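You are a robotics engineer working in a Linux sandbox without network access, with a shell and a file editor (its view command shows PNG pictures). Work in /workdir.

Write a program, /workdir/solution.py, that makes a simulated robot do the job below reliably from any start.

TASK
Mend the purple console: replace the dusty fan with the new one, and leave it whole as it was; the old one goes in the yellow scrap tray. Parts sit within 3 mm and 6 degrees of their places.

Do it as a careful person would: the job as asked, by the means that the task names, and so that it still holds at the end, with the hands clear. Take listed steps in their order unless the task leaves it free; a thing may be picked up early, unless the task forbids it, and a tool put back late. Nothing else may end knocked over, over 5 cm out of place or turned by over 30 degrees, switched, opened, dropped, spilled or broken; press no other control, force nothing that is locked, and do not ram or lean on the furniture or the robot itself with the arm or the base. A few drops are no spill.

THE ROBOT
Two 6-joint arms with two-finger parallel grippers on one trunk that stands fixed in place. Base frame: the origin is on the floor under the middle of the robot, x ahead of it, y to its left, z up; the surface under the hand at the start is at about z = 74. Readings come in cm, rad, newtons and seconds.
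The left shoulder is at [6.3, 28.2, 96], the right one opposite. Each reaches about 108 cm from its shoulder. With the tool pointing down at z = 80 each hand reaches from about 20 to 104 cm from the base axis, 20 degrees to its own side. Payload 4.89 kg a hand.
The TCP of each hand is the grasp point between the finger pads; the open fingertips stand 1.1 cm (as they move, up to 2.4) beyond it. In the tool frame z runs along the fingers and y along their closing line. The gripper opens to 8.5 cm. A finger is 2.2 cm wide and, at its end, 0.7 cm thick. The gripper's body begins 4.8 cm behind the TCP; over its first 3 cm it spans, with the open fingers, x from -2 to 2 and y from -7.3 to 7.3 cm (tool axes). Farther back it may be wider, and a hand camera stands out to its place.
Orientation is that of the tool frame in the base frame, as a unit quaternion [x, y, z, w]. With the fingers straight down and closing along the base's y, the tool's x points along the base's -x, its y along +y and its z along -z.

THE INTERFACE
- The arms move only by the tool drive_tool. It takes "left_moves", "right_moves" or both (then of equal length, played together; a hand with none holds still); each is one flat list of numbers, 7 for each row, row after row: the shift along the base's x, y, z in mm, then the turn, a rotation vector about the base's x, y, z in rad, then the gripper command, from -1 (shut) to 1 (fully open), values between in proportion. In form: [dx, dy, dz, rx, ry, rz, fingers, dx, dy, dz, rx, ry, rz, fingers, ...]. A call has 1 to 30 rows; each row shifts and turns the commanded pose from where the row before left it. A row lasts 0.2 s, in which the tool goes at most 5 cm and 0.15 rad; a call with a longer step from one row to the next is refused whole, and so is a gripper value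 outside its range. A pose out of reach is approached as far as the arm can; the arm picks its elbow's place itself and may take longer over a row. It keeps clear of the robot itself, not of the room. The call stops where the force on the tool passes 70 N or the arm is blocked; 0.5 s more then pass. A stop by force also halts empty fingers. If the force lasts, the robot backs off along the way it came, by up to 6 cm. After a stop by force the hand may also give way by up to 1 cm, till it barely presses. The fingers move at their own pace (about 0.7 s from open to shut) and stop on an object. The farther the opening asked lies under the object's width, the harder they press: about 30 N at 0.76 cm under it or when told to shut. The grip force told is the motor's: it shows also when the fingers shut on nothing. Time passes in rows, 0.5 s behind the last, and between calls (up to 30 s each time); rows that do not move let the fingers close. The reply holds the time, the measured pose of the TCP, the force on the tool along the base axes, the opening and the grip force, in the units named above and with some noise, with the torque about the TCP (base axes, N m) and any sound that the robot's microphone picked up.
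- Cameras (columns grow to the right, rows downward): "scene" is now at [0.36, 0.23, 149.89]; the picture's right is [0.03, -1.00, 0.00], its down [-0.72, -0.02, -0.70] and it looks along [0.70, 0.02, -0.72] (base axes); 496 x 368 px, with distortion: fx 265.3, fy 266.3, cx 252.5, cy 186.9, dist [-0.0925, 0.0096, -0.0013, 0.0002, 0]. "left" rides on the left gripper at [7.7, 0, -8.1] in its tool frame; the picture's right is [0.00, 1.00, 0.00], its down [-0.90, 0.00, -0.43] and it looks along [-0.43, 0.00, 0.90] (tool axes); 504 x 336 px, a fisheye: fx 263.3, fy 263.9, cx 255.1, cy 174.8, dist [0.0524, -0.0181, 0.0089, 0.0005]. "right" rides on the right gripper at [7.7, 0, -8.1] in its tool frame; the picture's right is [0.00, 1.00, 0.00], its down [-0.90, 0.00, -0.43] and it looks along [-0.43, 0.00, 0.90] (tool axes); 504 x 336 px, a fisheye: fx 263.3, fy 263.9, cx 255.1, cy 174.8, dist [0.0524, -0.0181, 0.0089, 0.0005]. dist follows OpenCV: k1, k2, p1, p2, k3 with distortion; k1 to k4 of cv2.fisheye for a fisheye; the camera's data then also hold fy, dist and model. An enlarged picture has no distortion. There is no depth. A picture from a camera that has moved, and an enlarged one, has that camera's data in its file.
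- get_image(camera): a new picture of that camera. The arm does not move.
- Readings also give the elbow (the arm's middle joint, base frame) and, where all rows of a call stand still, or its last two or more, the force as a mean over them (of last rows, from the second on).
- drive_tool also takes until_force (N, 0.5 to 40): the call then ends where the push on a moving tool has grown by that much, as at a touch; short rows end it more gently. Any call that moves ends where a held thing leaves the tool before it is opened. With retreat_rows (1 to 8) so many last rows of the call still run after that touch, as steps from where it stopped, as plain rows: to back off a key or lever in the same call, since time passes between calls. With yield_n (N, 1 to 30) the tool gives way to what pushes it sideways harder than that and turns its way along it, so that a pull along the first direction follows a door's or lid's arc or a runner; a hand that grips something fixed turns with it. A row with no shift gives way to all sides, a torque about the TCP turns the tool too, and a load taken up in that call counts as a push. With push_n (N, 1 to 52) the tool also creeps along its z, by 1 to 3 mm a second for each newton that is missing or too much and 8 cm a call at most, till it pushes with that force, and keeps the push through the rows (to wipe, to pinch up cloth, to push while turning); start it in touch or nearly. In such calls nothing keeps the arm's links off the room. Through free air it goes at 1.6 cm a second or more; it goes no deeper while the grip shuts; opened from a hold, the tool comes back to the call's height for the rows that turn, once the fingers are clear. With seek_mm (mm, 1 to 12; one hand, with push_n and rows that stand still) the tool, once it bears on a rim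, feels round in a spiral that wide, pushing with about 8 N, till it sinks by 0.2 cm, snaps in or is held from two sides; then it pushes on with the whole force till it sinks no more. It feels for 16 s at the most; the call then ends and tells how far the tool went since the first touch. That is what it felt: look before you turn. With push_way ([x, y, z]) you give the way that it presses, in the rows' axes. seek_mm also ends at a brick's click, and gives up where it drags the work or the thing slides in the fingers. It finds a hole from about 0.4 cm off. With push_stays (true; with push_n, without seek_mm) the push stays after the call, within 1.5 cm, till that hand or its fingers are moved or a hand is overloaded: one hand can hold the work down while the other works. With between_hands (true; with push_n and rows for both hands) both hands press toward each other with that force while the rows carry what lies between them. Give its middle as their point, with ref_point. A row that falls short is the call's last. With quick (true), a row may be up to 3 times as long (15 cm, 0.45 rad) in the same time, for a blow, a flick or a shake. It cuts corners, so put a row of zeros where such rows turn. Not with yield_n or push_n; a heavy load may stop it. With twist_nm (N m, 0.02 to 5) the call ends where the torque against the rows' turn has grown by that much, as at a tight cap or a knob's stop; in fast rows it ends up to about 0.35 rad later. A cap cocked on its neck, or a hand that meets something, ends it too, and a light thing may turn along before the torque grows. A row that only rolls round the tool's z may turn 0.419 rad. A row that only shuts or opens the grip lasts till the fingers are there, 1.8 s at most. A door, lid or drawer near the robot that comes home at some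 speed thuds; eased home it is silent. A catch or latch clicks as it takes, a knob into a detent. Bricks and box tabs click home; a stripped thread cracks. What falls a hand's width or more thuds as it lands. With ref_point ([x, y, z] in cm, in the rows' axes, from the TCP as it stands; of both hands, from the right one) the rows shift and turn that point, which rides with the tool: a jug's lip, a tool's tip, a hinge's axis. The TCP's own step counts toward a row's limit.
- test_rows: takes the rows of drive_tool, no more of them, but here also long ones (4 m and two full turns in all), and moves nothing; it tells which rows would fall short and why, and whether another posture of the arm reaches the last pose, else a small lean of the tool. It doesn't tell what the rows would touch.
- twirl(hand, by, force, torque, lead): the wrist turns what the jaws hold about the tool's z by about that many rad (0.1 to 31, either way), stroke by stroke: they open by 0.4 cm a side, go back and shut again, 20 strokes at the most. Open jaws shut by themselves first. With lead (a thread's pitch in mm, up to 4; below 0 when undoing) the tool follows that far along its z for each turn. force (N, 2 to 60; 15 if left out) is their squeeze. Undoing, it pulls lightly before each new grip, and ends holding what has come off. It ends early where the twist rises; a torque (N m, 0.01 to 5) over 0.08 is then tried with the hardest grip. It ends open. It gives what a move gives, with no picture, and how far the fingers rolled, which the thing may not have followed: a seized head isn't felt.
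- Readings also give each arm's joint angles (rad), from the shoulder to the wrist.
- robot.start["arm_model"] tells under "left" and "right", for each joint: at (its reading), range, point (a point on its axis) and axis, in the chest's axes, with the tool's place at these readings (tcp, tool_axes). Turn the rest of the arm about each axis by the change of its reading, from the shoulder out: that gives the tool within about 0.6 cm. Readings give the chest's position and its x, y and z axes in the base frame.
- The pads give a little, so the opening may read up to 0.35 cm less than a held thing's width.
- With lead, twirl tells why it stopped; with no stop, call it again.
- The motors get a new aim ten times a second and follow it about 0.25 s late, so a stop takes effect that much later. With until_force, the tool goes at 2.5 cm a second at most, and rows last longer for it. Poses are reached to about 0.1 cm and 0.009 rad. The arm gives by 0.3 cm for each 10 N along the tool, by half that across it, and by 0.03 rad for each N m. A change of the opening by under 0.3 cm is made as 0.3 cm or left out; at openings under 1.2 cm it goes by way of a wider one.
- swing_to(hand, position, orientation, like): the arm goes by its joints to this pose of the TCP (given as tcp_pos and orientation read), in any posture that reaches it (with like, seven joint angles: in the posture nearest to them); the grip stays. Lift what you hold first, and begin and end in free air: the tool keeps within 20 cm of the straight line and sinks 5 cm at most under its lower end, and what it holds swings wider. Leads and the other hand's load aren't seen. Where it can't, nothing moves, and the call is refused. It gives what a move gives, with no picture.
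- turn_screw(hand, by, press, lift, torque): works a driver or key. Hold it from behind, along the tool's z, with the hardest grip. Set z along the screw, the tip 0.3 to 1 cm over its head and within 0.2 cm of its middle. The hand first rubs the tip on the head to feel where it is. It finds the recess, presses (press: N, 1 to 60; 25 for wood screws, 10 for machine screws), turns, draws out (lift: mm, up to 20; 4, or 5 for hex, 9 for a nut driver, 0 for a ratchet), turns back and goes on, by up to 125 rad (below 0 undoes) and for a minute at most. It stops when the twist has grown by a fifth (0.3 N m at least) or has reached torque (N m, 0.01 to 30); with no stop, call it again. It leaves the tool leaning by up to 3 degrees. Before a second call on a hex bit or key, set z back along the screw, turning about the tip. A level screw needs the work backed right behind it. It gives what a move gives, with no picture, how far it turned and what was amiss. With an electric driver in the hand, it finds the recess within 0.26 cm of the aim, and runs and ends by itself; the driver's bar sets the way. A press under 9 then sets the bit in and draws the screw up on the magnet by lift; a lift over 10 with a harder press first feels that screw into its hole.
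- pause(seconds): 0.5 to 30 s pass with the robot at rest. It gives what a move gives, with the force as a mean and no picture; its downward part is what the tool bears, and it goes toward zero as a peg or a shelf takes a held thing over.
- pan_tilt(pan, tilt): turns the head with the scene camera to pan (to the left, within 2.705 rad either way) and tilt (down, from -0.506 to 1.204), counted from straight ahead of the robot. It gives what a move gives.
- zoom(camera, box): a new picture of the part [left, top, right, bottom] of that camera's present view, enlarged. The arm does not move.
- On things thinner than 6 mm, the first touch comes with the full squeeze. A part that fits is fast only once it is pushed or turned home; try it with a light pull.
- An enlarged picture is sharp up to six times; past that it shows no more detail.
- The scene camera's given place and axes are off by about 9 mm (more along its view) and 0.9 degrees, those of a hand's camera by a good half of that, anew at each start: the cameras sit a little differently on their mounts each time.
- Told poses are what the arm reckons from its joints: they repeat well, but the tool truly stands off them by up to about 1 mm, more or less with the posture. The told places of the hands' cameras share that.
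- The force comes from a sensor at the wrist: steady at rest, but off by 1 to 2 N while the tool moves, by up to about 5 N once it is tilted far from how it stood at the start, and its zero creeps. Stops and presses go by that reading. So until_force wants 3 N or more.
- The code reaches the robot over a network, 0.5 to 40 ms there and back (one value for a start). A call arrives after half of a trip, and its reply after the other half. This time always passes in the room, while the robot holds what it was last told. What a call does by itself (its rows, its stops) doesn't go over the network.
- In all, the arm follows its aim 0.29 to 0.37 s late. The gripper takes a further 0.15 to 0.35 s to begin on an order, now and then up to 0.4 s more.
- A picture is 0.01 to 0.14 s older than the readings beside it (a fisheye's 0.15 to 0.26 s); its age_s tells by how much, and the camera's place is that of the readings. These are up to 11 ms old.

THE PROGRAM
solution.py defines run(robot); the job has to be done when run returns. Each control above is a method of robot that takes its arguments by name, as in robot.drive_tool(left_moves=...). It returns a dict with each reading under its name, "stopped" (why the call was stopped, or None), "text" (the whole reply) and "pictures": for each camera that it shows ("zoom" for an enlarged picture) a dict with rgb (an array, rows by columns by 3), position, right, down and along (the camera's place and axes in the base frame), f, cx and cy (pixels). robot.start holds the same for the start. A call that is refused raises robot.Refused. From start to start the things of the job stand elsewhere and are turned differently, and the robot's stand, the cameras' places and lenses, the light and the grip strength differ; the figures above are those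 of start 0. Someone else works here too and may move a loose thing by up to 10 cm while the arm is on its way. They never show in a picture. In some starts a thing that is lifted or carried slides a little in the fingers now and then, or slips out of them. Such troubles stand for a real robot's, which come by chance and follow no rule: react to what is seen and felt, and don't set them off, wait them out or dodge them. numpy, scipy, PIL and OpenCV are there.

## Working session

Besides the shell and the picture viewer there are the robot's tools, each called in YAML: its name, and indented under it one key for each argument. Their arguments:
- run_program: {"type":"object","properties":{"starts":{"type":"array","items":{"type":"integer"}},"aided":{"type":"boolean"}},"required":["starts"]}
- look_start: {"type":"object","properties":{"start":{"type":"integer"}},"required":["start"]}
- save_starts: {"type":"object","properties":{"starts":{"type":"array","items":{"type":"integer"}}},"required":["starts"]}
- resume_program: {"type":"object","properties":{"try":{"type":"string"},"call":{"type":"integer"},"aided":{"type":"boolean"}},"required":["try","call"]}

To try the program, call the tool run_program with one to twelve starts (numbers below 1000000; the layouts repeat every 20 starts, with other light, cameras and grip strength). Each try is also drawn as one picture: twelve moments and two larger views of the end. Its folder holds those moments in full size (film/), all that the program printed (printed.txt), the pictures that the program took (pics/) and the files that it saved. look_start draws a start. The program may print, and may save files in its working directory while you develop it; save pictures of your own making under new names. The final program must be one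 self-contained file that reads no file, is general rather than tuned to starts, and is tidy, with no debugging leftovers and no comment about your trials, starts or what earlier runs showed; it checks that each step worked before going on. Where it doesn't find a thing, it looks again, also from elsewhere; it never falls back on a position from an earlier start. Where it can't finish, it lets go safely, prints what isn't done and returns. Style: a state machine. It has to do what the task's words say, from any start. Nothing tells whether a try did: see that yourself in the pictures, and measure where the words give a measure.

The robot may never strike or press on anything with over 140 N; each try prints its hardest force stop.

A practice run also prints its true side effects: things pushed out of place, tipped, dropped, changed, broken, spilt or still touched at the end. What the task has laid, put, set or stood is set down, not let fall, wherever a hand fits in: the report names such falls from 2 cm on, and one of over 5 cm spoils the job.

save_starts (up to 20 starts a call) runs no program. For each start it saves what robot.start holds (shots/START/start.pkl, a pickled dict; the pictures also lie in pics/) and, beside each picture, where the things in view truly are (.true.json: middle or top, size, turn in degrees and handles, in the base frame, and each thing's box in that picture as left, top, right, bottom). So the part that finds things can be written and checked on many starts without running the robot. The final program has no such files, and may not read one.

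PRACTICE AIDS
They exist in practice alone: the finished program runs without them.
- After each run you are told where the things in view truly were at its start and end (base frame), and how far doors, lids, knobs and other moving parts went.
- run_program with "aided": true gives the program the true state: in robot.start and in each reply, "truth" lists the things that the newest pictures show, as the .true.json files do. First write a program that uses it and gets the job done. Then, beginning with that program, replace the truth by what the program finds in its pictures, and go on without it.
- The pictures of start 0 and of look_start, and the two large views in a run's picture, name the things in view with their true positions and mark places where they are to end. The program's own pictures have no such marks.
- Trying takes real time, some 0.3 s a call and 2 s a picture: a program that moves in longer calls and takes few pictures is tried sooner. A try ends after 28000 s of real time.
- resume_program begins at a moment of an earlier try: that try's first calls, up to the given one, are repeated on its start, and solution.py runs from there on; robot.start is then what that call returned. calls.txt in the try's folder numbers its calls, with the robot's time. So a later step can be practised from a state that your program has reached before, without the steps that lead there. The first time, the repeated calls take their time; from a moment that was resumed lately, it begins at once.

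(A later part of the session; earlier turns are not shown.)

```bash
cd /workdir && wc -l src/*.py tools/* && cat src/z_job.py
```

```text
   86 src/a_geom.py
  150 src/b_shapes.py
  229 src/c_view.py
  164 src/d_things.py
  155 src/e_hand.py
  566 src/z_job.py
   43 tools/base.py
    5 tools/build.py
   18 tools/colours.py
   68 tools/debug_tail.py
   86 tools/dev.py
   16 tools/mont.py
    3 tools/rep.sh
   27 tools/replay.py
   28 tools/stats.py
    3 tools/sub.py
 1647 total


# -------------------------------------------------------------------------------------------------
# The job
# -------------------------------------------------------------------------------------------------

TABLE_HEIGHT = 74.0  # roughly; a touch on the cover gives the true heights
LEFT_REST = pose(42.0, 48.0, 104.0) @ DOWN
TRAVEL_HEIGHT = 11.0  # of the empty hand's TCP over the mat
CLEARANCE = 1.2  # of a carried part over what it passes
MOUTH = 1.0  # at this height over its seat a part touches nothing yet
TRIES = 7  # for each step

# The left fingertips, leaning by 30 degrees, against the front of the case, in the case's frame.
BRACE = pose(-8.25, 0.0, 2.65) @ rigid(turn=(0, np.radians(-30), 0)) @ DOWN
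BRACE_OPENING = 5.0

# Yaw, sideways shift and height of the right hand's looks at the cover that calibrate its camera.
CALIBRATION_LOOKS = [(0, 0, 17), (0, 6, 9), (0, -6, 9), (90, -6, 14), (90, 5, 9)]


class State(Enum):
    SURVEY = auto()     # find the mat and what stands on it with the scene camera
    CALIBRATE = auto()  # measure the console, and how the hand camera sits on its mount
    PREPARE = auto()    # make sure of where the step's part is to go
    INSPECT = auto()    # find the part, and see whether the step is done
    GRIP = auto()
    UNCLIP = auto()     # pull a clipped part off
    LIFT = auto()
    PARK = auto()       # lay the part on the table
    SCRAP = auto()      # lay it in the tray
    FIT = auto()        # set it into the case
    PRESS = auto()      # push a part that sits in place into its clips
    RECOVER = auto()
    FINISH = auto()
    GIVE_UP = auto()
    END = auto()


class Repair:
    """The state machine. Each state is the method of its name, which returns the next state."""

    def __init__(self, robot):
        self.robot = robot
        self.left, self.right = Hand(robot, "left", self.listen), Hand(robot, "right", self.listen)
        self.head, self.eye = Camera(robot, "scene"), Camera(robot, "right")
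        self.eye_in_tool = inverse(self.right.pose) @ camera_pose(self.eye.lens)

        self.mat, self.case, self.tray = Thing("mat", MAT, teal, None), make_case(), make_tray()
        self.cover, self.duct, self.bracket = make_cover(), make_duct(), make_bracket()
        self.old_fan, self.new_fan = make_fan("dusty fan", OLD_FAN, pale), make_fan("new fan", NEW_FAN, green)
        self.things = [self.mat, self.case, self.tray, self.cover, self.duct, self.bracket, self.old_fan, self.new_fan]

        layers = [self.cover, self.duct, self.bracket]
        self.plan = [(part, State.PARK) for part in layers] + [(self.old_fan, State.SCRAP)]
        self.plan += [(part, State.FIT) for part in [self.new_fan] + layers[::-1]]
        self.step, self.tries = 0, [0] * len(self.plan)
        self.mat_top = TABLE_HEIGHT + MAT.size[2]
        self.grip_pose = self.held = None  # the tool in the part's frame; the held part in the tool's
        self.calibrated = self.pressed = False

    @property
    def part(self):
        return self.plan[self.step][0]

    @property
    def task(self):
        return self.plan[self.step][1]

    def run(self):
        state = State.SURVEY
        while state is not State.END:
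            try:
                state = getattr(self, state.name.lower())()
            except Mishap as mishap:
                print(f"{state.name.lower()}, {self.part.name}: {mishap}")
                self.tries[self.step] += 1
                state = State.RECOVER if self.tries[self.step] < TRIES else State.GIVE_UP

    def listen(self, sounds):
        for word in sounds.replace(",", " ").split():
            if self.part.clipped and word in ("snap", "pop"):
                self.part.fast = word == "snap"

    # ----- The states -----

    def survey(self):
        self.left.move(LEFT_REST)
        for pan in (None, 0.0, 0.5, -0.5):
            if pan is not None:
                self.right.move(pose(45.0, -40.0, 104.0) @ DOWN)
                self.robot.pan_tilt(pan=pan, tilt=0.8)
            if self.survey_mat():
                return State.CALIBRATE
        raise Mishap("no purple console is in sight")

    def calibrate(self):
        cover, sightings = self.cover, []
        for yaw, aside, height in CALIBRATION_LOOKS:
            self.travel(self.viewpoint(cover.pose, cover.pose[2, 3] + COVER.face + height, yaw, aside), 0.0)
            view = self.look(cover, margin=2.5 if sightings else 5.0)
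            view.blinds = self.right.boxes()
            T = recognise(view, cover, cover.pose, 6.0, cover.pose[2, 3] + np.arange(-2.0, 2.1), LOOSE)
            if T is None:
                raise Mishap("the hand camera doesn't show it")
            sightings.append((view, T))
            self.eye.mount, T, misfit = mount_from(sightings, cover.pose, 0.2)
            cover.put(T)
        if misfit > 1.5:
            raise Mishap("its pictures disagree")

        on_vent = self.tool_at(cover.pose @ pose(z=COVER.size[2] + tip_reach(0.0), yaw=90))
        self.right.settle(raised(on_vent, 1.5))
        if not self.right.feel(raised(on_vent, -1.5), 4.0, 0.15):
            raise Mishap("the fingers don't touch it")
        rise = self.right.pose[2, 3] - on_vent[2, 3]
        self.eye.mount, T, _ = mount_from(sightings, raised(cover.pose, rise), 0.001)
        self.mat_top = T[2, 3] - cover.seat[2, 3]
        self.mat.put(levelled(self.mat.pose, self.mat_top - MAT.size[2]))
        self.note(cover, T)
        self.calibrated = True
        return State.PREPARE

    def prepare(self):
        target = {State.SCRAP: self.tray, State.FIT: self.case}.get(self.task)
        if target and not target.trusted and not self.cover.fast:
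            self.hunt(target)
        self.pressed = False
        return State.INSPECT

    def inspect(self):
        part = self.part
        if part.relative is None:
            self.hunt(part)
        for _ in range(5):
            self.grip_pose, opening = self.best_grip(part)
            above = self.standoff(part.pose @ self.grip_pose)
            self.travel(above, opening)
            holder = part.holder
            view = self.look(part, holder, margin=2.0 if part.trusted else 4.0)
            if holder and not self.cover.fast and not self.sight(holder, view):
                self.hunt(holder)
            elif not self.sight(part, view):
                self.hunt(part)
            elif self.step_done():
                return self.advance()
            elif self.task is State.FIT and self.seated(part) and not self.pressed:
                return State.PRESS
            elif close(self.standoff(part.pose @ self.best_grip(part)[0]), above, 1.5, 15.0):
                return State.GRIP
        raise Mishap("it doesn't stay where it was seen")

    def grip(self):
        part, right = self.part, self.right
        self.grip_pose, opening = self.best_grip(part)
        tool = part.pose @ self.grip_pose
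        right.opening = opening
        right.settle(tool @ pose(z=-3.0), tolerance=0.07)
        if not self.sight(part, self.look(part)) or not close(part.pose @ self.grip_pose, tool, 0.3, 4.0):
            part.trusted = False
            raise Mishap("it is no longer under the fingers")
        if right.feel(tool, 6.0, 0.5):
            raise Mishap("the fingers met something on the way down")
        self.held = inverse(right.pose) @ part.pose
        right.grip(part.width)
        return State.UNCLIP if part.fast else State.LIFT

    def unclip(self):
        part, right = self.part, self.right
        start, tries = right.aim, self.tries[self.step]
        if part is self.cover:
            self.brace(aside=(0.0, 4.0, -4.0)[tries % 3], squeeze=min(0.3 + 0.1 * tries, 0.6))
        unloaded = right.weigh()[2]
        for _ in range(8):
            right.move(raised(right.aim, 0.15))
            if not part.fast:
                break
        if part.fast and unloaded - right.weigh()[2] > 4.0:
            right.move(start, 0.2)
            raise Mishap("it doesn't come off")
        part.fast = False
        if part is self.cover:
            right.move(raised(start, right.aim[2, 3] - start[2, 3]))
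            self.unbrace()
        return State.LIFT

    def lift(self):
        part, right = self.part, self.right
        from_case, start = part.holder is self.case, right.aim
        if right.feel(raised(start, 1.0), 5.0, 0.3):
            right.move(start, 0.3)
            if not (part.clipped and self.seated(part)):
                raise Mishap("it sticks")
            part.fast = True
            return State.UNCLIP if self.task is State.PARK else self.let_go()
        self.uncover(part)
        self.look_at_load()
        if self.task is State.FIT and (from_case or not self.grip_suits_seat()):
            return State.PARK
        return self.task

    def park(self):
        spot = self.free_spot(self.part)
        self.carry(levelled(pose(spot[0, 3], self.part.pose[1, 3]), 0.0) @ pose(yaw=yaw_of(spot)), spot)
        self.set_down(spot)
        self.let_go()
        if self.task is State.FIT:
            # What lies under this part in the case may have been disturbed: see to that again.
            self.tries[self.step] += 1
            if self.tries[self.step] >= TRIES:
                return State.GIVE_UP
            self.step -= 1
        return State.PREPARE

    def scrap(self):
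        self.carry(self.place_in_tray())
        self.look_at_load(self.tray)
        self.set_down(self.place_in_tray())
        return self.let_go()

    def fit(self):
        part, right = self.part, self.right
        seat = self.case.pose @ part.seat
        self.carry(pose(part.pose[0, 3], seat[1, 3], 0.0, yaw_of(seat)) if part.pose[0, 3] < seat[0, 3] - 12 else seat, seat)
        for _ in range(3):
            if right.feel(raised(self.aim_at_seat(), MOUTH), 5.0, 0.4):
                raise Mishap("something is in its way")
            tool = self.aim_at_seat()
            right.settle(raised(tool, MOUTH), tolerance=0.05)
            right.feel(raised(tool, -0.5), 4.0, 0.15)
            if self.load_seated():
                break
            right.drive([right.aim] * 3, push_n=8.0, seek_mm=4.0)
            right.aim = right.pose
            if self.load_seated():
                break
            right.move(raised(right.aim, MOUTH), 0.5)
        else:
            raise Mishap("it doesn't go in")
        if part.clipped and not part.fast:
            self.push_home()
        return self.let_go()

    def press(self):
        part = self.part
        on_top = part.pose @ pose(z=part.shape.size[2] + tip_reach(0.0), yaw=part.grips[0][2])
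        self.right.open(0.0)
        self.right.settle(raised(self.tool_at(on_top), 0.8))
        self.pressed = True
        if self.right.feel(raised(self.right.aim, -1.3), 4.0, 0.15):
            self.push_home()
        return State.INSPECT

    def recover(self):
        right = self.right
        self.case.trusted = self.tray.trusted = False
        self.unbrace()
        if not self.calibrated:
            right.move(raised(right.aim, 5.0))
            return State.SURVEY
        right.read(self.robot.pause(seconds=0.5))
        if right.holds() and not self.part.fast:
            right.feel(raised(right.aim, MOUTH), 8.0, 0.3)
            self.look_at_load()
            return State.PARK
        if right.load_width and not right.holds():
            self.note(self.part, levelled(right.pose @ self.held, (right.pose @ self.held)[2, 3]))
            self.part.trusted = False
            right.load_width = 0.0
        elif right.load_width:
            self.let_go()
        return State.PREPARE

    def finish(self):
        self.right.move(raised(self.right.aim, 12.0))
        print("The new fan is in, the console is closed, and the dusty fan lies in the scrap tray.")
        return State.END

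    def give_up(self):
        for action in (self.unbrace, self.lay_down_anywhere, lambda: self.right.move(raised(self.right.aim, 12.0))):
            try:
                action()
            except Mishap as mishap:
                print(f"while stopping: {mishap}")
        verbs = {State.PARK: "take out", State.SCRAP: "scrap", State.FIT: "fit"}
        print("Not done: " + ", ".join(f"{verbs[task]} the {part.name}" for part, task in self.plan[self.step:]))
        return State.END

    # ----- What is known -----

    def advance(self):
        if self.step + 1 == len(self.plan):
            return State.FINISH
        self.step += 1
        return State.PREPARE

    def step_done(self):
        part = self.part
        if self.task is State.PARK:
            return not self.case.covers(part.pose, part.shape.radius) and part.holder is None
        if self.task is State.SCRAP:
            return self.tray.covers(part.pose, -2.0) and part.pose[2, 3] < self.mat_top + TRAY_FLOOR + 0.4
        return self.seated(part) and part.fast == part.clipped

    def seated(self, part):
        return part.shape.offset(part.pose, self.case.pose @ part.seat) < 0.3

    def note(self, thing, T):
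        """Note where a thing has been seen."""
        if thing is self.cover and thing.fast:
            self.case.put(levelled(T, self.mat_top))
        holders = [h for h in (self.case, self.tray) if isinstance(thing, Part) and h.covers(T)]
        thing.put(T, *holders[:1])
        thing.trusted = True

    def uncover(self, part):
        """Taking a part out of the case lays bare the next one, which is expected in its seat."""
        if self.task is State.PARK:
            beneath = self.plan[self.step + 1][0]
            if beneath.relative is None:
                beneath.put(self.case.pose @ beneath.seat, self.case)

    def ground(self, part, T):
        """The height at which a part would lie flat here."""
        if self.case.covers(T):
            return self.mat_top + part.seat[2, 3]
        if self.tray.covers(T):
            return self.mat_top + TRAY_FLOOR
        return min((self.mat_top, self.mat_top - MAT.size[2]), key=lambda z: abs(z - T[2, 3]))

    def solids(self, but):
        table = (pose(z=self.mat_top - MAT.size[2]), np.array([-200, -200, -5]), np.array([200, 200, 0]))
        return [table] + [box for thing in self.things if thing is not but for box in thing.boxes()]

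    # ----- Looking -----

    def survey_mat(self):
        """Rough places of the mat and the things on it; tells whether the console was seen."""
        view = self.head.look()
        points, image, seen = view.plan(np.array([70.0, 0.0, self.mat_top]), 60.0, 2)
        patch = largest_patch(points, cv2.dilate((teal(*image.transpose(2, 0, 1)) & seen).astype(np.uint8), None))
        if patch is None or not 30 < patch_pose(patch, 0.0)[1][1] < 70:
            return False
        self.mat.put(patch_pose(patch, self.mat_top - MAT.size[2])[0])
        view = self.head.look(view.told, MAT.corners(self.mat.pose, 10.0))
        for thing, z in ((self.cover, self.cover.seat[2, 3]), (self.tray, 0.0), (self.new_fan, 0.0)):
            middle = np.array([*self.mat.pose[:2, 3], self.mat_top + z + 0.7 * thing.shape.face])
            points, image, seen = view.plan(middle, MAT.radius, 6)
            patch = largest_patch(points, thing.colour(*image.transpose(2, 0, 1)) & seen & over(points, MAT.box(self.mat.pose)))
            thing.relative = None
            if patch is not None:
                T = patch_pose(patch, self.mat_top + z)[0]
                thing.put(T if thing is self.cover else pose(*T[:3, 3], yaw_of(self.mat.pose)))
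        return self.cover.relative is not None

    def look(self, *things, margin=1.5):
        """A view of these things by the right hand's camera; small ones get a wider margin."""
        corners = [thing.shape.corners(thing.pose, max(margin, 7.0 - thing.shape.radius)) for thing in things if thing]
        return self.eye.look(self.right.pose @ self.eye_in_tool, np.vstack(corners))

    def blinds(self, thing):
        others = [other for other in self.things[1:] if other is not thing and (other.trusted or other.holder is thing)]
        return self.right.boxes() + [box for other in others for box in other.boxes()]

    def sight(self, thing, view, guess=None, radius=5.0):
        """Look for a thing in a view, and note its pose; tells whether it was seen."""
        guess = thing.pose if guess is None else guess
        view.blinds = self.blinds(thing)
        if not isinstance(thing, Part):
            T = recognise(view, thing, levelled(guess, self.mat_top), radius, [self.mat_top], LYING)
        else:
            T = recognise(view, thing, guess, radius, self.mat_top + np.arange(-0.7, 5.0, 0.9), LOOSE)
            if T is not None and thing.shape.offset(T, levelled(T, self.ground(thing, T))) < 0.2:
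                T = fit(view, thing.shape, levelled(T, self.ground(thing, T)), LYING, reaches=(4, 3, 2))
        if T is None:
            return False
        if thing is self.duct and self.task is State.PARK and thing.holder and not thing.trusted:
            self.orient_case(T)
        self.note(thing, T)
        return True

    def orient_case(self, duct):
        """Case and cover look the same either way round; the duct's opening shows the fan's end."""
        if abs(wrapped(yaw_of(duct) - yaw_of(self.case.pose))) > 90:
            self.case.put(self.case.pose @ pose(yaw=180))
            self.cover.put(self.cover.pose @ pose(yaw=180))

    def hunt(self, thing):
        """Search for a thing from higher up: where it was, round about there, and along the mat."""
        last = self.mat.pose if thing.relative is None else thing.pose
        places = [(last, 0, 0, 0), (last, 0, 0, 90), (last, 0, 13, 0), (last, 0, -13, 0), (last, -13, 0, 0)]
        places += [(self.mat.pose, x, y, 0) for x in (0, -20) for y in (-18, 0, 18)]
        far_edge = MAT.corners(self.mat.pose)[:, 0].max()
        for T, x, y, yaw in places:
            guess = pose(min(T[0, 3] + x, far_edge - 7.0), T[1, 3] + y, self.mat_top, yaw_of(last))
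            self.travel(self.viewpoint(guess, self.mat_top + 20.0, yaw), FULL_OPENING)
            area = carried(guess, spots((-14, 14), (-14, 14), 0.0))
            if self.sight(thing, self.eye.look(self.right.pose @ self.eye_in_tool, area), guess, 13.0):
                return
        self.tries[self.step] += 2
        raise Mishap(f"the {thing.name} is nowhere to be seen")

    def look_at_load(self, target=None):
        """Measure how the part sits in the fingers and, in the same picture, where its target is."""
        part, right = self.part, self.right
        right.follow([right.aim] * 2)
        part.put(right.pose @ self.held)
        view = self.look(part, target)
        view.blinds = right.boxes()
        held = recognise_gripped(view, part, right.pose, self.held)
        if held is None:
            raise Mishap("it isn't seen in the fingers")
        self.held = held
        part.put(right.pose @ held)
        if target and not self.sight(target, view):
            raise Mishap(f"the {target.name} isn't where it was")

    def aim_at_seat(self):
        """The tool's pose that puts the held part into its seat. The cover hides the case."""
        self.look_at_load(None if self.part is self.cover else self.case)
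        if not self.grip_suits_seat():
            raise Mishap("it has slid too far in the fingers")
        return self.case.pose @ self.part.seat @ inverse(self.held)

    def load_seated(self):
        """Whether the held part is down in its seat, or rests on its clips."""
        part = self.part
        self.look_at_load(None if part is self.cover else self.case)
        rest = 0.12 if part.clipped and not part.fast else 0.0
        return part.shape.offset(part.pose, raised(self.case.pose @ part.seat, rest)) < 0.25

    # ----- Choosing poses -----

    def tool_at(self, T):
        """The tool pointing down onto a pose, the way round that keeps its camera toward the robot."""
        return T @ pose(yaw=wrapped(yaw_of(T), 10.0, 180) - yaw_of(T)) @ DOWN

    def viewpoint(self, T, z, yaw, aside=0.0):
        """A pose of the tool at height z from which its camera sees T clear of the fingers."""
        ahead = 7.7 - 0.2 * (z + 8.1 - T[2, 3])
        return pose(T[0, 3], T[1, 3], z, yaw) @ pose(ahead, aside) @ DOWN

    def standoff(self, tool):
        return tool @ pose(z=-max(6.0, self.mat_top + TRAVEL_HEIGHT - tool[2, 3]))

    def clashes(self, part, tool, opening):
        """How many points of the open fingers would be in something other than the part."""
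        points = carried(tool, finger_points(opening, tip_reach(part.width)))
        return int(np.sum(headroom(points, self.solids(but=part), 0.1) < -0.12))

    def best_grip(self, part):
        """The tool's pose in the part's frame and the opening that leave the fingers most room."""
        options = []
        for rise, play in ((0.0, 1.3), (0.0, 0.7), (0.3, 0.7)):
            for x, y, yaw in part.grips:
                tool = self.tool_at(part.pose @ pose(x, y, part.tips + rise + tip_reach(part.width), yaw))
                options.append((self.clashes(part, tool, part.width + play), len(options), tool, part.width + play))
        _, _, tool, opening = min(options, key=lambda option: (option[0], option[1] % len(part.grips), option[1]))
        return inverse(part.pose) @ tool, opening

    def grip_suits_seat(self):
        tool = self.case.pose @ self.part.seat @ inverse(self.held)
        return -tool[2, 2] > np.cos(np.radians(15)) and not self.clashes(self.part, tool, self.part.width + 0.5)

    def free_spot(self, part):
        """A place on the table before the mat with room round the part for the fingers."""
        yaw, table = yaw_of(self.case.pose), self.mat_top - MAT.size[2]
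        front = MAT.corners(self.mat.pose)[:, 0].min() - 2.5 - part.shape.corners(pose(yaw=yaw))[:, 0].max()
        shifts = sorted(((x, y) for x in (0, -4, -8) for y in range(-30, 31, 2)), key=lambda s: abs(s[1]) - 3 * s[0])
        taken = [thing.shape.box(thing.pose) for thing in self.things[1:] if thing is not part and thing.boxes()]
        for x, y in shifts:
            spot = pose(front + x, self.case.pose[1, 3] + part.aside + y, table, yaw)
            free = not any(over(part.shape.underside(spot), box, 3.0).any() for box in taken)
            if free and abs(spot[1, 3] - self.mat.pose[1, 3]) < MAT.size[1] / 2 + 3:
                return spot
        raise Mishap("there is no room on the table")

    def place_in_tray(self):
        """The middle of the tray's floor, with the held part square to the tray."""
        yaw = wrapped(yaw_of(self.tray.pose), yaw_of(self.part.pose), 90)
        return pose(self.tray.pose[0, 3], self.tray.pose[1, 3], self.mat_top + TRAY_FLOOR, yaw)

    # ----- Moving -----

    def travel(self, goal, opening):
        """Take the empty hand to a goal high over the work."""
        right = self.right
        low = self.mat_top + TRAVEL_HEIGHT - right.aim[2, 3]
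        if low > 0.5:
            right.move(right.aim @ pose(z=-low), 2.5)
        right.opening = opening
        right.settle(goal)

    def carry(self, *stations):
        """Take the held part by way of these poses, at a clearance over whatever is beneath."""
        right, part = self.right, self.part
        path = [right.aim]
        for station in stations:
            path += steps(path[-1], levelled(station, part.pose[2, 3]) @ inverse(self.held), 2.0)
        load = np.vstack([part.shape.underside(self.held), finger_points(part.width, tip_reach(part.width))[::7]])
        solids = self.solids(but=part)
        needed = np.array([T[2, 3] + CLEARANCE - headroom(carried(T, load), solids, 1.5).min() for T in path])
        rows_apart = np.abs(np.subtract.outer(np.arange(len(path)), np.arange(len(path))))
        heights = np.max(needed - 2.0 * np.maximum(rows_apart - 1, 0), axis=1)
        heights[0] = max(heights[0], path[0][2, 3])
        path = [raised(T, z - T[2, 3]) for T, z in zip(path, heights)]
        right.move(path[0], 1.5)
        right.follow([T for A, B in zip(path, path[1:]) for T in steps(A, B, 3.0)])

    def set_down(self, spot):
        """Lower the held part onto a spot till it touches."""
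        right = self.right
        self.look_at_load()
        tool = spot @ inverse(self.held)
        if right.feel(raised(tool, 0.7), 5.0, 0.5) or not right.feel(raised(tool, -1.2), 4.0, 0.2):
            raise Mishap("it doesn't come to rest where it should")

    def push_home(self):
        """Push down till the part's clips snap in."""
        right, start = self.right, self.right.aim
        for force in (26.0, 40.0):
            right.feel(raised(start, -0.035 * force - 0.4), force, 0.12)
            right.move(raised(start, right.pose[2, 3] - start[2, 3]), 0.3)
            if self.part.fast:
                return

    def let_go(self):
        part, right = self.part, self.right
        self.note(part, right.pose @ self.held)
        roomy = not self.clashes(part, right.pose, part.width + 1.1)
        right.open(part.width + (1.1 if roomy else 0.6))
        return State.INSPECT

    def lay_down_anywhere(self):
        """Lower what is held onto whatever is beneath, and open the fingers."""
        if self.right.holds():
            self.right.feel(raised(self.right.aim, -10.0), 4.0, 0.3)
            self.let_go()

    def brace(self, aside, squeeze):
        """Clamp the case between the left fingertips and the right hand's hold on the cover."""
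        left, right = self.left, self.right
        front = levelled(self.case.pose, self.mat_top)
        front = front @ pose(yaw=wrapped(yaw_of(front), 0, 180) - yaw_of(front))
        left.opening = BRACE_OPENING
        left.move(front @ pose(-10.0, aside, 12.0) @ BRACE)
        left.move(front @ pose(-3.5, aside, 3.0) @ BRACE)
        left.settle(front @ pose(-1.5, aside, 0.0) @ BRACE, 1.0, 0.08)
        if not left.feel(front @ pose(1.5, aside, 0.0) @ BRACE, 4.0, 0.15):
            raise Mishap("the left hand doesn't touch the case")
        push = pose(*squeeze * front[:2, 0])
        left.move(push @ left.aim)
        right.move(inverse(push) @ right.aim)

    def unbrace(self):
        """Take the left hand back from the case to its resting place."""
        left = self.left
        if left.aim[2, 3] < self.mat_top + 8.0:
            left.move(pose(x=-1.5) @ left.aim, 0.75)
            left.move(pose(-9.0, 0.0, 12.0) @ left.aim)
        if not close(left.aim, LEFT_REST, 1.0, 5.0):
            left.move(LEFT_REST)


def run(robot):
    Repair(robot).run()
```

```bash
cd /workdir && cat src/e_hand.py && cat src/a_geom.py
```

```text
# -------------------------------------------------------------------------------------------------
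# Hands and cameras
# -------------------------------------------------------------------------------------------------

FULL_OPENING = 8.5


class Mishap(Exception):
    """A step didn't go as it should; it can be tried again."""


def tip_reach(gap):
    """How far the fingertips stand beyond the TCP."""
    return np.interp(gap, [0.0, 4.0, 6.0, FULL_OPENING], [2.42, 2.26, 1.9, 1.1])


def finger_points(gap, reach):
    """Points throughout the ends of both fingers, in the tool's frame."""
    return np.array([(x, side * (gap / 2 + depth * (0.7 + 0.3 * back)), reach - back)
                     for side in (-1, 1) for x in np.linspace(-1.1, 1.1, 6)
                     for depth in (0.0, 0.5, 1.0) for back in np.arange(0.0, 3.1, 0.5)])


def heading(tool):
    """The tool's yaw, counted within the range of the wrist."""
    return wrapped(yaw_of(tool @ DOWN), 25.0)


def steps(A, B, length):
    """Tool poses along the straight line after A up to B, at most length and 0.14 rad apart."""
    a, b = heading(A), heading(B)
    upright = pose(yaw=-a) @ A
    lean = turn_of(pose(yaw=-b) @ B @ inverse(upright))
    way = B[:3, 3] - A[:3, 3]
    count = 1 + int(max(np.linalg.norm(way) / length, (np.radians(abs(b - a)) + np.linalg.norm(lean)) / 0.14))
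    poses = []
    for t in np.arange(1, count + 1) / count:
        poses.append(pose(yaw=a + t * (b - a)) @ rigid(turn=t * lean) @ upright)
        poses[-1][:3, 3] = A[:3, 3] + t * way
    return poses


class Hand:
    """One arm and its gripper. Rows are steps from the last commanded pose, kept here as aim."""

    def __init__(self, robot, side, listen):
        self.robot, self.side, self.listen = robot, side, listen
        self.read(robot.start)
        self.aim, self.opening = self.pose, FULL_OPENING
        self.load_width = 0.0

    def read(self, reply):
        turn = Rotation.from_quat(reply[f"{self.side}_orientation"]).as_rotvec()
        self.pose = rigid(reply[f"{self.side}_tcp_pos"], turn)
        self.force = np.array(reply[f"{self.side}_ft_force"], float)
        self.gap = reply[f"{self.side}_finger_gap"]

    def holds(self):
        return self.load_width > 0 and abs(self.gap - self.load_width) < 0.5

    def drive(self, poses, **options):
        """Go through these poses; gives the reason if the arm was stopped on the way."""
        stopped = None
        while poses and not stopped:
            rows, aim = [], self.aim
            for T in poses[:30]:
                rows += [*10 * (T[:3, 3] - aim[:3, 3]), *turn_of(T @ inverse(aim)), 2 * self.opening / FULL_OPENING - 1]
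                aim = T
            try:
                reply = self.robot.drive_tool(**{f"{self.side}_moves": [float(v) for v in rows]}, **options)
            except self.robot.Refused as refusal:
                raise Mishap(f"a move was refused: {refusal}") from None
            self.read(reply)
            stopped, poses = reply["stopped"], poses[30:]
            self.aim = self.pose if stopped else aim
            for line in reply["text"].splitlines():
                if line.startswith("heard"):
                    self.listen(line)
        if self.load_width and not self.holds():
            raise Mishap("it is not between the fingers")
        return stopped

    def follow(self, poses):
        stopped = self.drive(poses)
        if stopped:
            raise Mishap(stopped)

    def move(self, goal, length=4.0):
        self.follow(steps(self.aim, goal, length))

    def settle(self, goal, length=4.0, tolerance=0.15):
        """Come to rest at the goal, correcting by the measured pose. Only for use in free air."""
        for _ in range(3):
            self.follow(steps(self.aim, goal, length) + [goal, goal])
            if close(self.pose, goal, tolerance, 0.5):
                return
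            self.aim = self.pose
        if not close(self.pose, goal, 0.5, 2.0):
            raise Mishap("the hand doesn't get there")

    def feel(self, goal, force, length=0.2):
        """Go toward the goal till the push has grown by force; tells whether it did."""
        return bool(self.drive(steps(self.aim, goal, length), until_force=force))

    def weigh(self):
        """The mean force on the tool at rest."""
        self.follow([self.aim] * 3)
        return self.force

    def open(self, opening):
        self.opening, self.load_width = opening, 0.0
        self.drive([self.aim])

    def grip(self, width):
        self.open(0.0)
        self.load_width = width
        if not self.holds():
            raise Mishap("the fingers didn't close on it")

    def boxes(self):
        tip, inner = tip_reach(self.gap), self.gap / 2 - 0.05
        boxes = [((-2.1, -8.0, -20.0), (2.1, 8.0, -4.7))]
        for half_width, outer, back, front in ((1.25, inner + 1.5, tip - 4, tip + 0.1), (2.0, 8.0, -6.0, tip - 3.4)):
            boxes += [((-half_width, inner, back), (half_width, outer, front)),
                      ((-half_width, -outer, back), (half_width, -inner, front))]
        return [(self.pose, np.array(low), np.array(high)) for low, high in boxes]


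class Camera:
    def __init__(self, robot, name):
        self.robot, self.name = robot, name
        self.lens = robot.start["pictures"][name]
        self.height, self.width = np.shape(self.lens["rgb"])[:2]
        self.mount = np.eye(4)  # its true place, seen from where it is told to be

    def pixel(self, x, y):
        """Roughly where the ray (x, y, 1) falls in the camera's own picture."""
        slope = max(np.hypot(x, y), 1e-6)
        scale = self.lens["f"] * (np.arctan(slope) / slope if self.lens["model"] == "fisheye" else 1.0)
        return self.lens["cx"] + scale * x, self.lens["cy"] + scale * y

    def look(self, told=None, points=None):
        """A view of these points from where the camera is told to be, or else of all that it sees."""
        box = np.array([0, 0, self.width, self.height])
        if points is not None:
            local = carried(inverse(told @ self.mount), points)
            rays = np.clip(local[:, :2] / np.maximum(local[:, 2:], 1.0), -1.2, 1.2)
            a, b, c, d = (self.pixel(x, y) for x in (rays[:, 0].min(), rays[:, 0].max())
                          for y in (rays[:, 1].min(), rays[:, 1].max()))
            low = np.clip([max(a[0], b[0]), max(a[1], c[1])], 0, box[2:] - 60)
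            box = np.concatenate([low, np.clip([min(c[0], d[0]), min(b[1], d[1])], low + 60, box[2:])])
        reply = self.robot.zoom(camera=self.name, box=[int(round(v)) for v in box])
        return View(reply["pictures"]["zoom"], self.mount)
"""Replace the fan of the purple console.

The right hand does the work and finds each part with its own camera, by fitting the part's edges to
enlarged pictures. The left hand only holds the case down while the cover is pulled off its clips.
The state machine that runs the job is the class Repair at the end.
"""
from enum import Enum, auto

import cv2
import numpy as np
from scipy.optimize import least_squares
from scipy.spatial.transform import Rotation

# -------------------------------------------------------------------------------------------------
# Poses: 4 x 4 matrices, lengths in cm. Boxes: (pose, low corner, high corner).
# -------------------------------------------------------------------------------------------------

DOWN = np.diag([-1.0, 1.0, -1.0, 1.0])  # fingers straight down, the hand camera on the -x side


def pose(x=0.0, y=0.0, z=0.0, yaw=0.0):
    """A level pose; yaw in degrees."""
    c, s = np.cos(np.radians(yaw)), np.sin(np.radians(yaw))
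    return np.array([[c, -s, 0, x], [s, c, 0, y], [0, 0, 1, z], [0, 0, 0, 1.0]])


def rigid(shift=(0, 0, 0), turn=(0, 0, 0)):
    """A pose from a shift and a rotation vector."""
    T = np.eye(4)
    T[:3, :3] = Rotation.from_rotvec(turn).as_matrix()
    T[:3, 3] = shift
    return T


def inverse(T):
    U = np.eye(4)
    U[:3, :3] = T[:3, :3].T
    U[:3, 3] = -T[:3, :3].T @ T[:3, 3]
    return U


def carried(T, points):
    return np.asarray(points) @ T[:3, :3].T + T[:3, 3]


def spots(xs, ys, z):
    return np.array([(x, y, z) for x in xs for y in ys], float)


def raised(T, dz):
    return pose(z=dz) @ T


def turn_of(T):
    return Rotation.from_matrix(T[:3, :3]).as_rotvec()


def yaw_of(T):
    return np.degrees(np.arctan2(T[1, 0] - T[0, 1], T[0, 0] + T[1, 1]))


def levelled(T, z):
    return pose(T[0, 3], T[1, 3], z, yaw_of(T))


def wrapped(degrees, middle=0.0, period=360.0):
    """The equivalent angle that lies nearest to middle."""
    return middle + (degrees - middle + period / 2) % period - period / 2


def close(A, B, distance, degrees):
    D = inverse(A) @ B
    return np.linalg.norm(D[:3, 3]) < distance and np.degrees(np.linalg.norm(turn_of(D))) < degrees


def over(points, box, margin=0.0):
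    """Which points lie over or under a box that is widened by margin."""
    T, low, high = box
    xy = carried(inverse(T), points)[..., :2]
    return np.all((xy > low[:2] - margin) & (xy < high[:2] + margin), axis=-1)


def headroom(points, boxes, margin):
    """For each point, its height over the highest of the boxes there."""
    tops = [np.where(over(points, box, margin), box[0][2, 3] + box[2][2], -np.inf) for box in boxes]
    return points[:, 2] - np.max(tops, axis=0)
```

```bash
cd /workdir && cat src/d_things.py
```

```text
# -------------------------------------------------------------------------------------------------
# The things of the job
# -------------------------------------------------------------------------------------------------


def purple(r, g, b):
    return (r > 1.1 * g) & (b > 1.25 * g + 3)


def teal(r, g, b):
    return (g > 1.3 * r + 5) & (b > 1.2 * r + 5) & (g > 0.75 * b)


def yellow(r, g, b):
    return (r > 1.7 * b + 10) & (g > 1.4 * b + 5)


def green(r, g, b):
    return (g > 1.25 * r + 5) & (g > 1.15 * b + 3)


def blue(r, g, b):
    return (b > 1.1 * r) & (b > 1.05 * g)


def pale(r, g, b):
    return (max(r, g, b) < 1.55 * min(r, g, b)) & (g > 25)


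class Thing:
    """Something to be found by its shape, and by a colour that shows at some spots on it."""

    def __init__(self, name, shape, colour, colour_spots):
        self.name, self.shape, self.colour, self.colour_spots = name, shape, colour, colour_spots
        self.holder = self.relative = None
        self.trusted = False  # whether it is taken to be where the hand camera last saw it

    @property
    def pose(self):
        return self.relative if self.holder is None else self.holder.pose @ self.relative

    def put(self, T, holder=None):
        """Note the thing's pose, and the case or tray with which it moves."""
        self.holder, self.relative = holder, T if holder is None else inverse(holder.pose) @ T

    def boxes(self):
        if self.relative is None:
            return []
        return self.shape.solid_boxes(self.pose) or [self.shape.box(self.pose)]

    def covers(self, T, margin=0.0):
        return self.relative is not None and bool(over(T[:3, 3], self.shape.box(self.pose), margin))

    def has_its_colour(self, view, T):
        points = carried(T, self.colour_spots)
        points = points[view.shows(points, self.shape.solid_boxes(T))]
        return len(points) > 0 and self.colour(*np.median(sample(view.smooth, view.project(points)), axis=0))


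class Part(Thing):
    """A thing that is handled.

    seat is its pose in the case, and clipped says that it snaps in there. Each of grips is
    (x, y, yaw) of the tool in the part's frame, best first; the fingertips then end at the height
    tips over its underside, and width apart. It is laid aside this far to the left of the case.
    """

    def __init__(self, name, shape, colour, colour_spots, seat, width, tips, grips, aside, clipped=False):
        super().__init__(name, shape, colour, colour_spots)
        self.seat, self.width, self.tips, self.grips, self.aside = seat, width, tips, grips, aside
        self.clipped = self.fast = clipped


def make_case():
    return Thing("case", CASE, blue, spots((-5.3, -3.4, 3.4, 5.3), (-7.2, -4.1, 0.3, 1.2, 6.0, 7.0), 0.6))


def make_tray():
    return Thing("scrap tray", TRAY, yellow, spots((-4.5, 0, 4.5), (-4.5, 4.5), 1.5))


def make_fan(name, shape, hub_colour):
    # The first grip keeps the fingers off the bracket's posts, which stand beside the fan's middle.
    grips = [(0, -2.0, 90), (0, -1.0, 90), (0, 0, 90), (0, 0, 0), (-1.2, 0, 0), (1.2, 0, 0), (0, 1.0, 90)]
    return Part(name, shape, hub_colour, spots((-0.25, 0.25), (-0.25, 0.25), 1.8),
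                seat=pose(0, 3.6, 0.6), width=5.6, tips=0.95, grips=grips, aside=-6.0)


def make_bracket():
    return Part("fan bracket", BRACKET, pale, spots((-2.5, -1, 0, 1, 2.5), (0,), 0.75),
                seat=pose(0, 3.6, 2.44), width=1.6, tips=0.17,
                grips=[(x, 0, 0) for x in (0, -1.2, 1.2, -2.4, 2.4, -3.4, 3.4)], aside=0.0, clipped=True)


def make_duct():
    return Part("air duct", DUCT, pale, spots((-2.3, 2.3), (-6, -3, 0, 6.5), 0.9),
                seat=pose(0, 0, 3.2), width=5.8, tips=0.16,
                grips=[(0, y, 90) for y in (0, -1.5, 1.5, -3, 3, -5, 5)], aside=13.0)


def make_cover():
    return Part("cover", COVER, purple, spots((-5, -4, 4, 5), (-6, -2, 2, 6), 2.75),
                seat=pose(0, 0, 1.8), width=4.24, tips=3.0,
                grips=[(0, y, 90) for y in (0, -2.5, 2.5)], aside=-19.0, clipped=True)


LYING = (1.0, 1.0, 0.08, 0.003, 0.003, 0.2)  # spreads for fit: level, at a known height
LOOSE = (1.0, 1.0, 0.7, 0.12, 0.12, 0.2)  # anyhow
GRIPPED = (0.6, 0.15, 0.5, 0.008, 0.15, 0.03)  # between the pads, in the tool's axes
CONVINCING, CERTAIN = 0.5, 0.7  # agreements from which on a shape counts as seen, and no better is sought


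def best_of(view, shape, poses):
    """Of these poses, the one that the picture bears out best, and its agreement."""
    return max(((T, agreement(view, shape, T)) for T in poses), key=lambda pair: pair[1])


def recognise(view, thing, guess, radius, heights, spread):
    """The thing's pose: at the guess, or else within radius of it and near one of these heights."""
    shape = thing.shape

    def refined(rough):
        rough = aligned(view, shape, fit(view, shape, shape.turned_like(rough, guess), LYING, reaches=(12, 8, 5, 3)))
        rounds = (NEAR, FAR) if spread is LOOSE else (NEAR,)
        T, _ = best_of(view, shape, [fit(view, shape, rough, spread, reaches=reaches) for reaches in rounds])
        return [T] + [fit(view, shape, T @ move, spread, reaches=NEAR) for move in shape.look_alikes]

    T, rating = best_of(view, shape, refined(guess))
    if rating < CERTAIN or not (thing.trusted or thing.has_its_colour(view, T)):
        starts = []
        for rough in candidates(view, shape, guess, radius, heights):
            fresh = all(shape.offset(rough, other) > 0.9 for other in starts)
            if len(starts) < 8 and fresh and thing.has_its_colour(view, rough):
                starts.append(rough)
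        poses = [U for rough in starts for U in refined(rough)] + [T]
        poses = [U for U in poses if thing.has_its_colour(view, U) or (U is T and thing.trusted)]
        T, rating = best_of(view, shape, poses) if poses else (None, 0.0)
    return T if rating > CONVINCING else None


def recognise_gripped(view, part, tool, held):
    """The part's pose in the tool's frame: as it was held, or as it has slid between the pads."""
    shape = part.shape
    T, rating = best_of(view, shape, [fit(view, shape, tool @ held, GRIPPED, tool, reaches) for reaches in (NEAR, FAR)])
    if rating < CERTAIN:
        slides = [rigid((x, 0, z), (0, turn, 0)) for x in (-0.7, 0, 0.7) for z in (0, 0.6) for turn in (-0.15, 0, 0.15)]
        T, rating = best_of(view, shape, [T] + [fit(view, shape, tool @ slide @ held, GRIPPED, tool) for slide in slides])
    return inverse(tool) @ T if rating > CONVINCING else None


def largest_patch(points, mask):
    """The x and y of the points in the largest patch of a plan's mask, or None."""
    count, labels, stats, _ = cv2.connectedComponentsWithStats(mask.astype(np.uint8))
    if count < 2:
        return None
    return points[labels == 1 + stats[1:, cv2.CC_STAT_AREA].argmax()][:, :2].astype(np.float32)


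def patch_pose(patch, z):
    """The level pose of the smallest rectangle round a patch, y along its length, and its sides."""
    (x, y), (a, b), angle = cv2.minAreaRect(patch)
    return pose(x, y, z, wrapped(angle + 90 * (a > b), 0, 180)), sorted((a, b))
```

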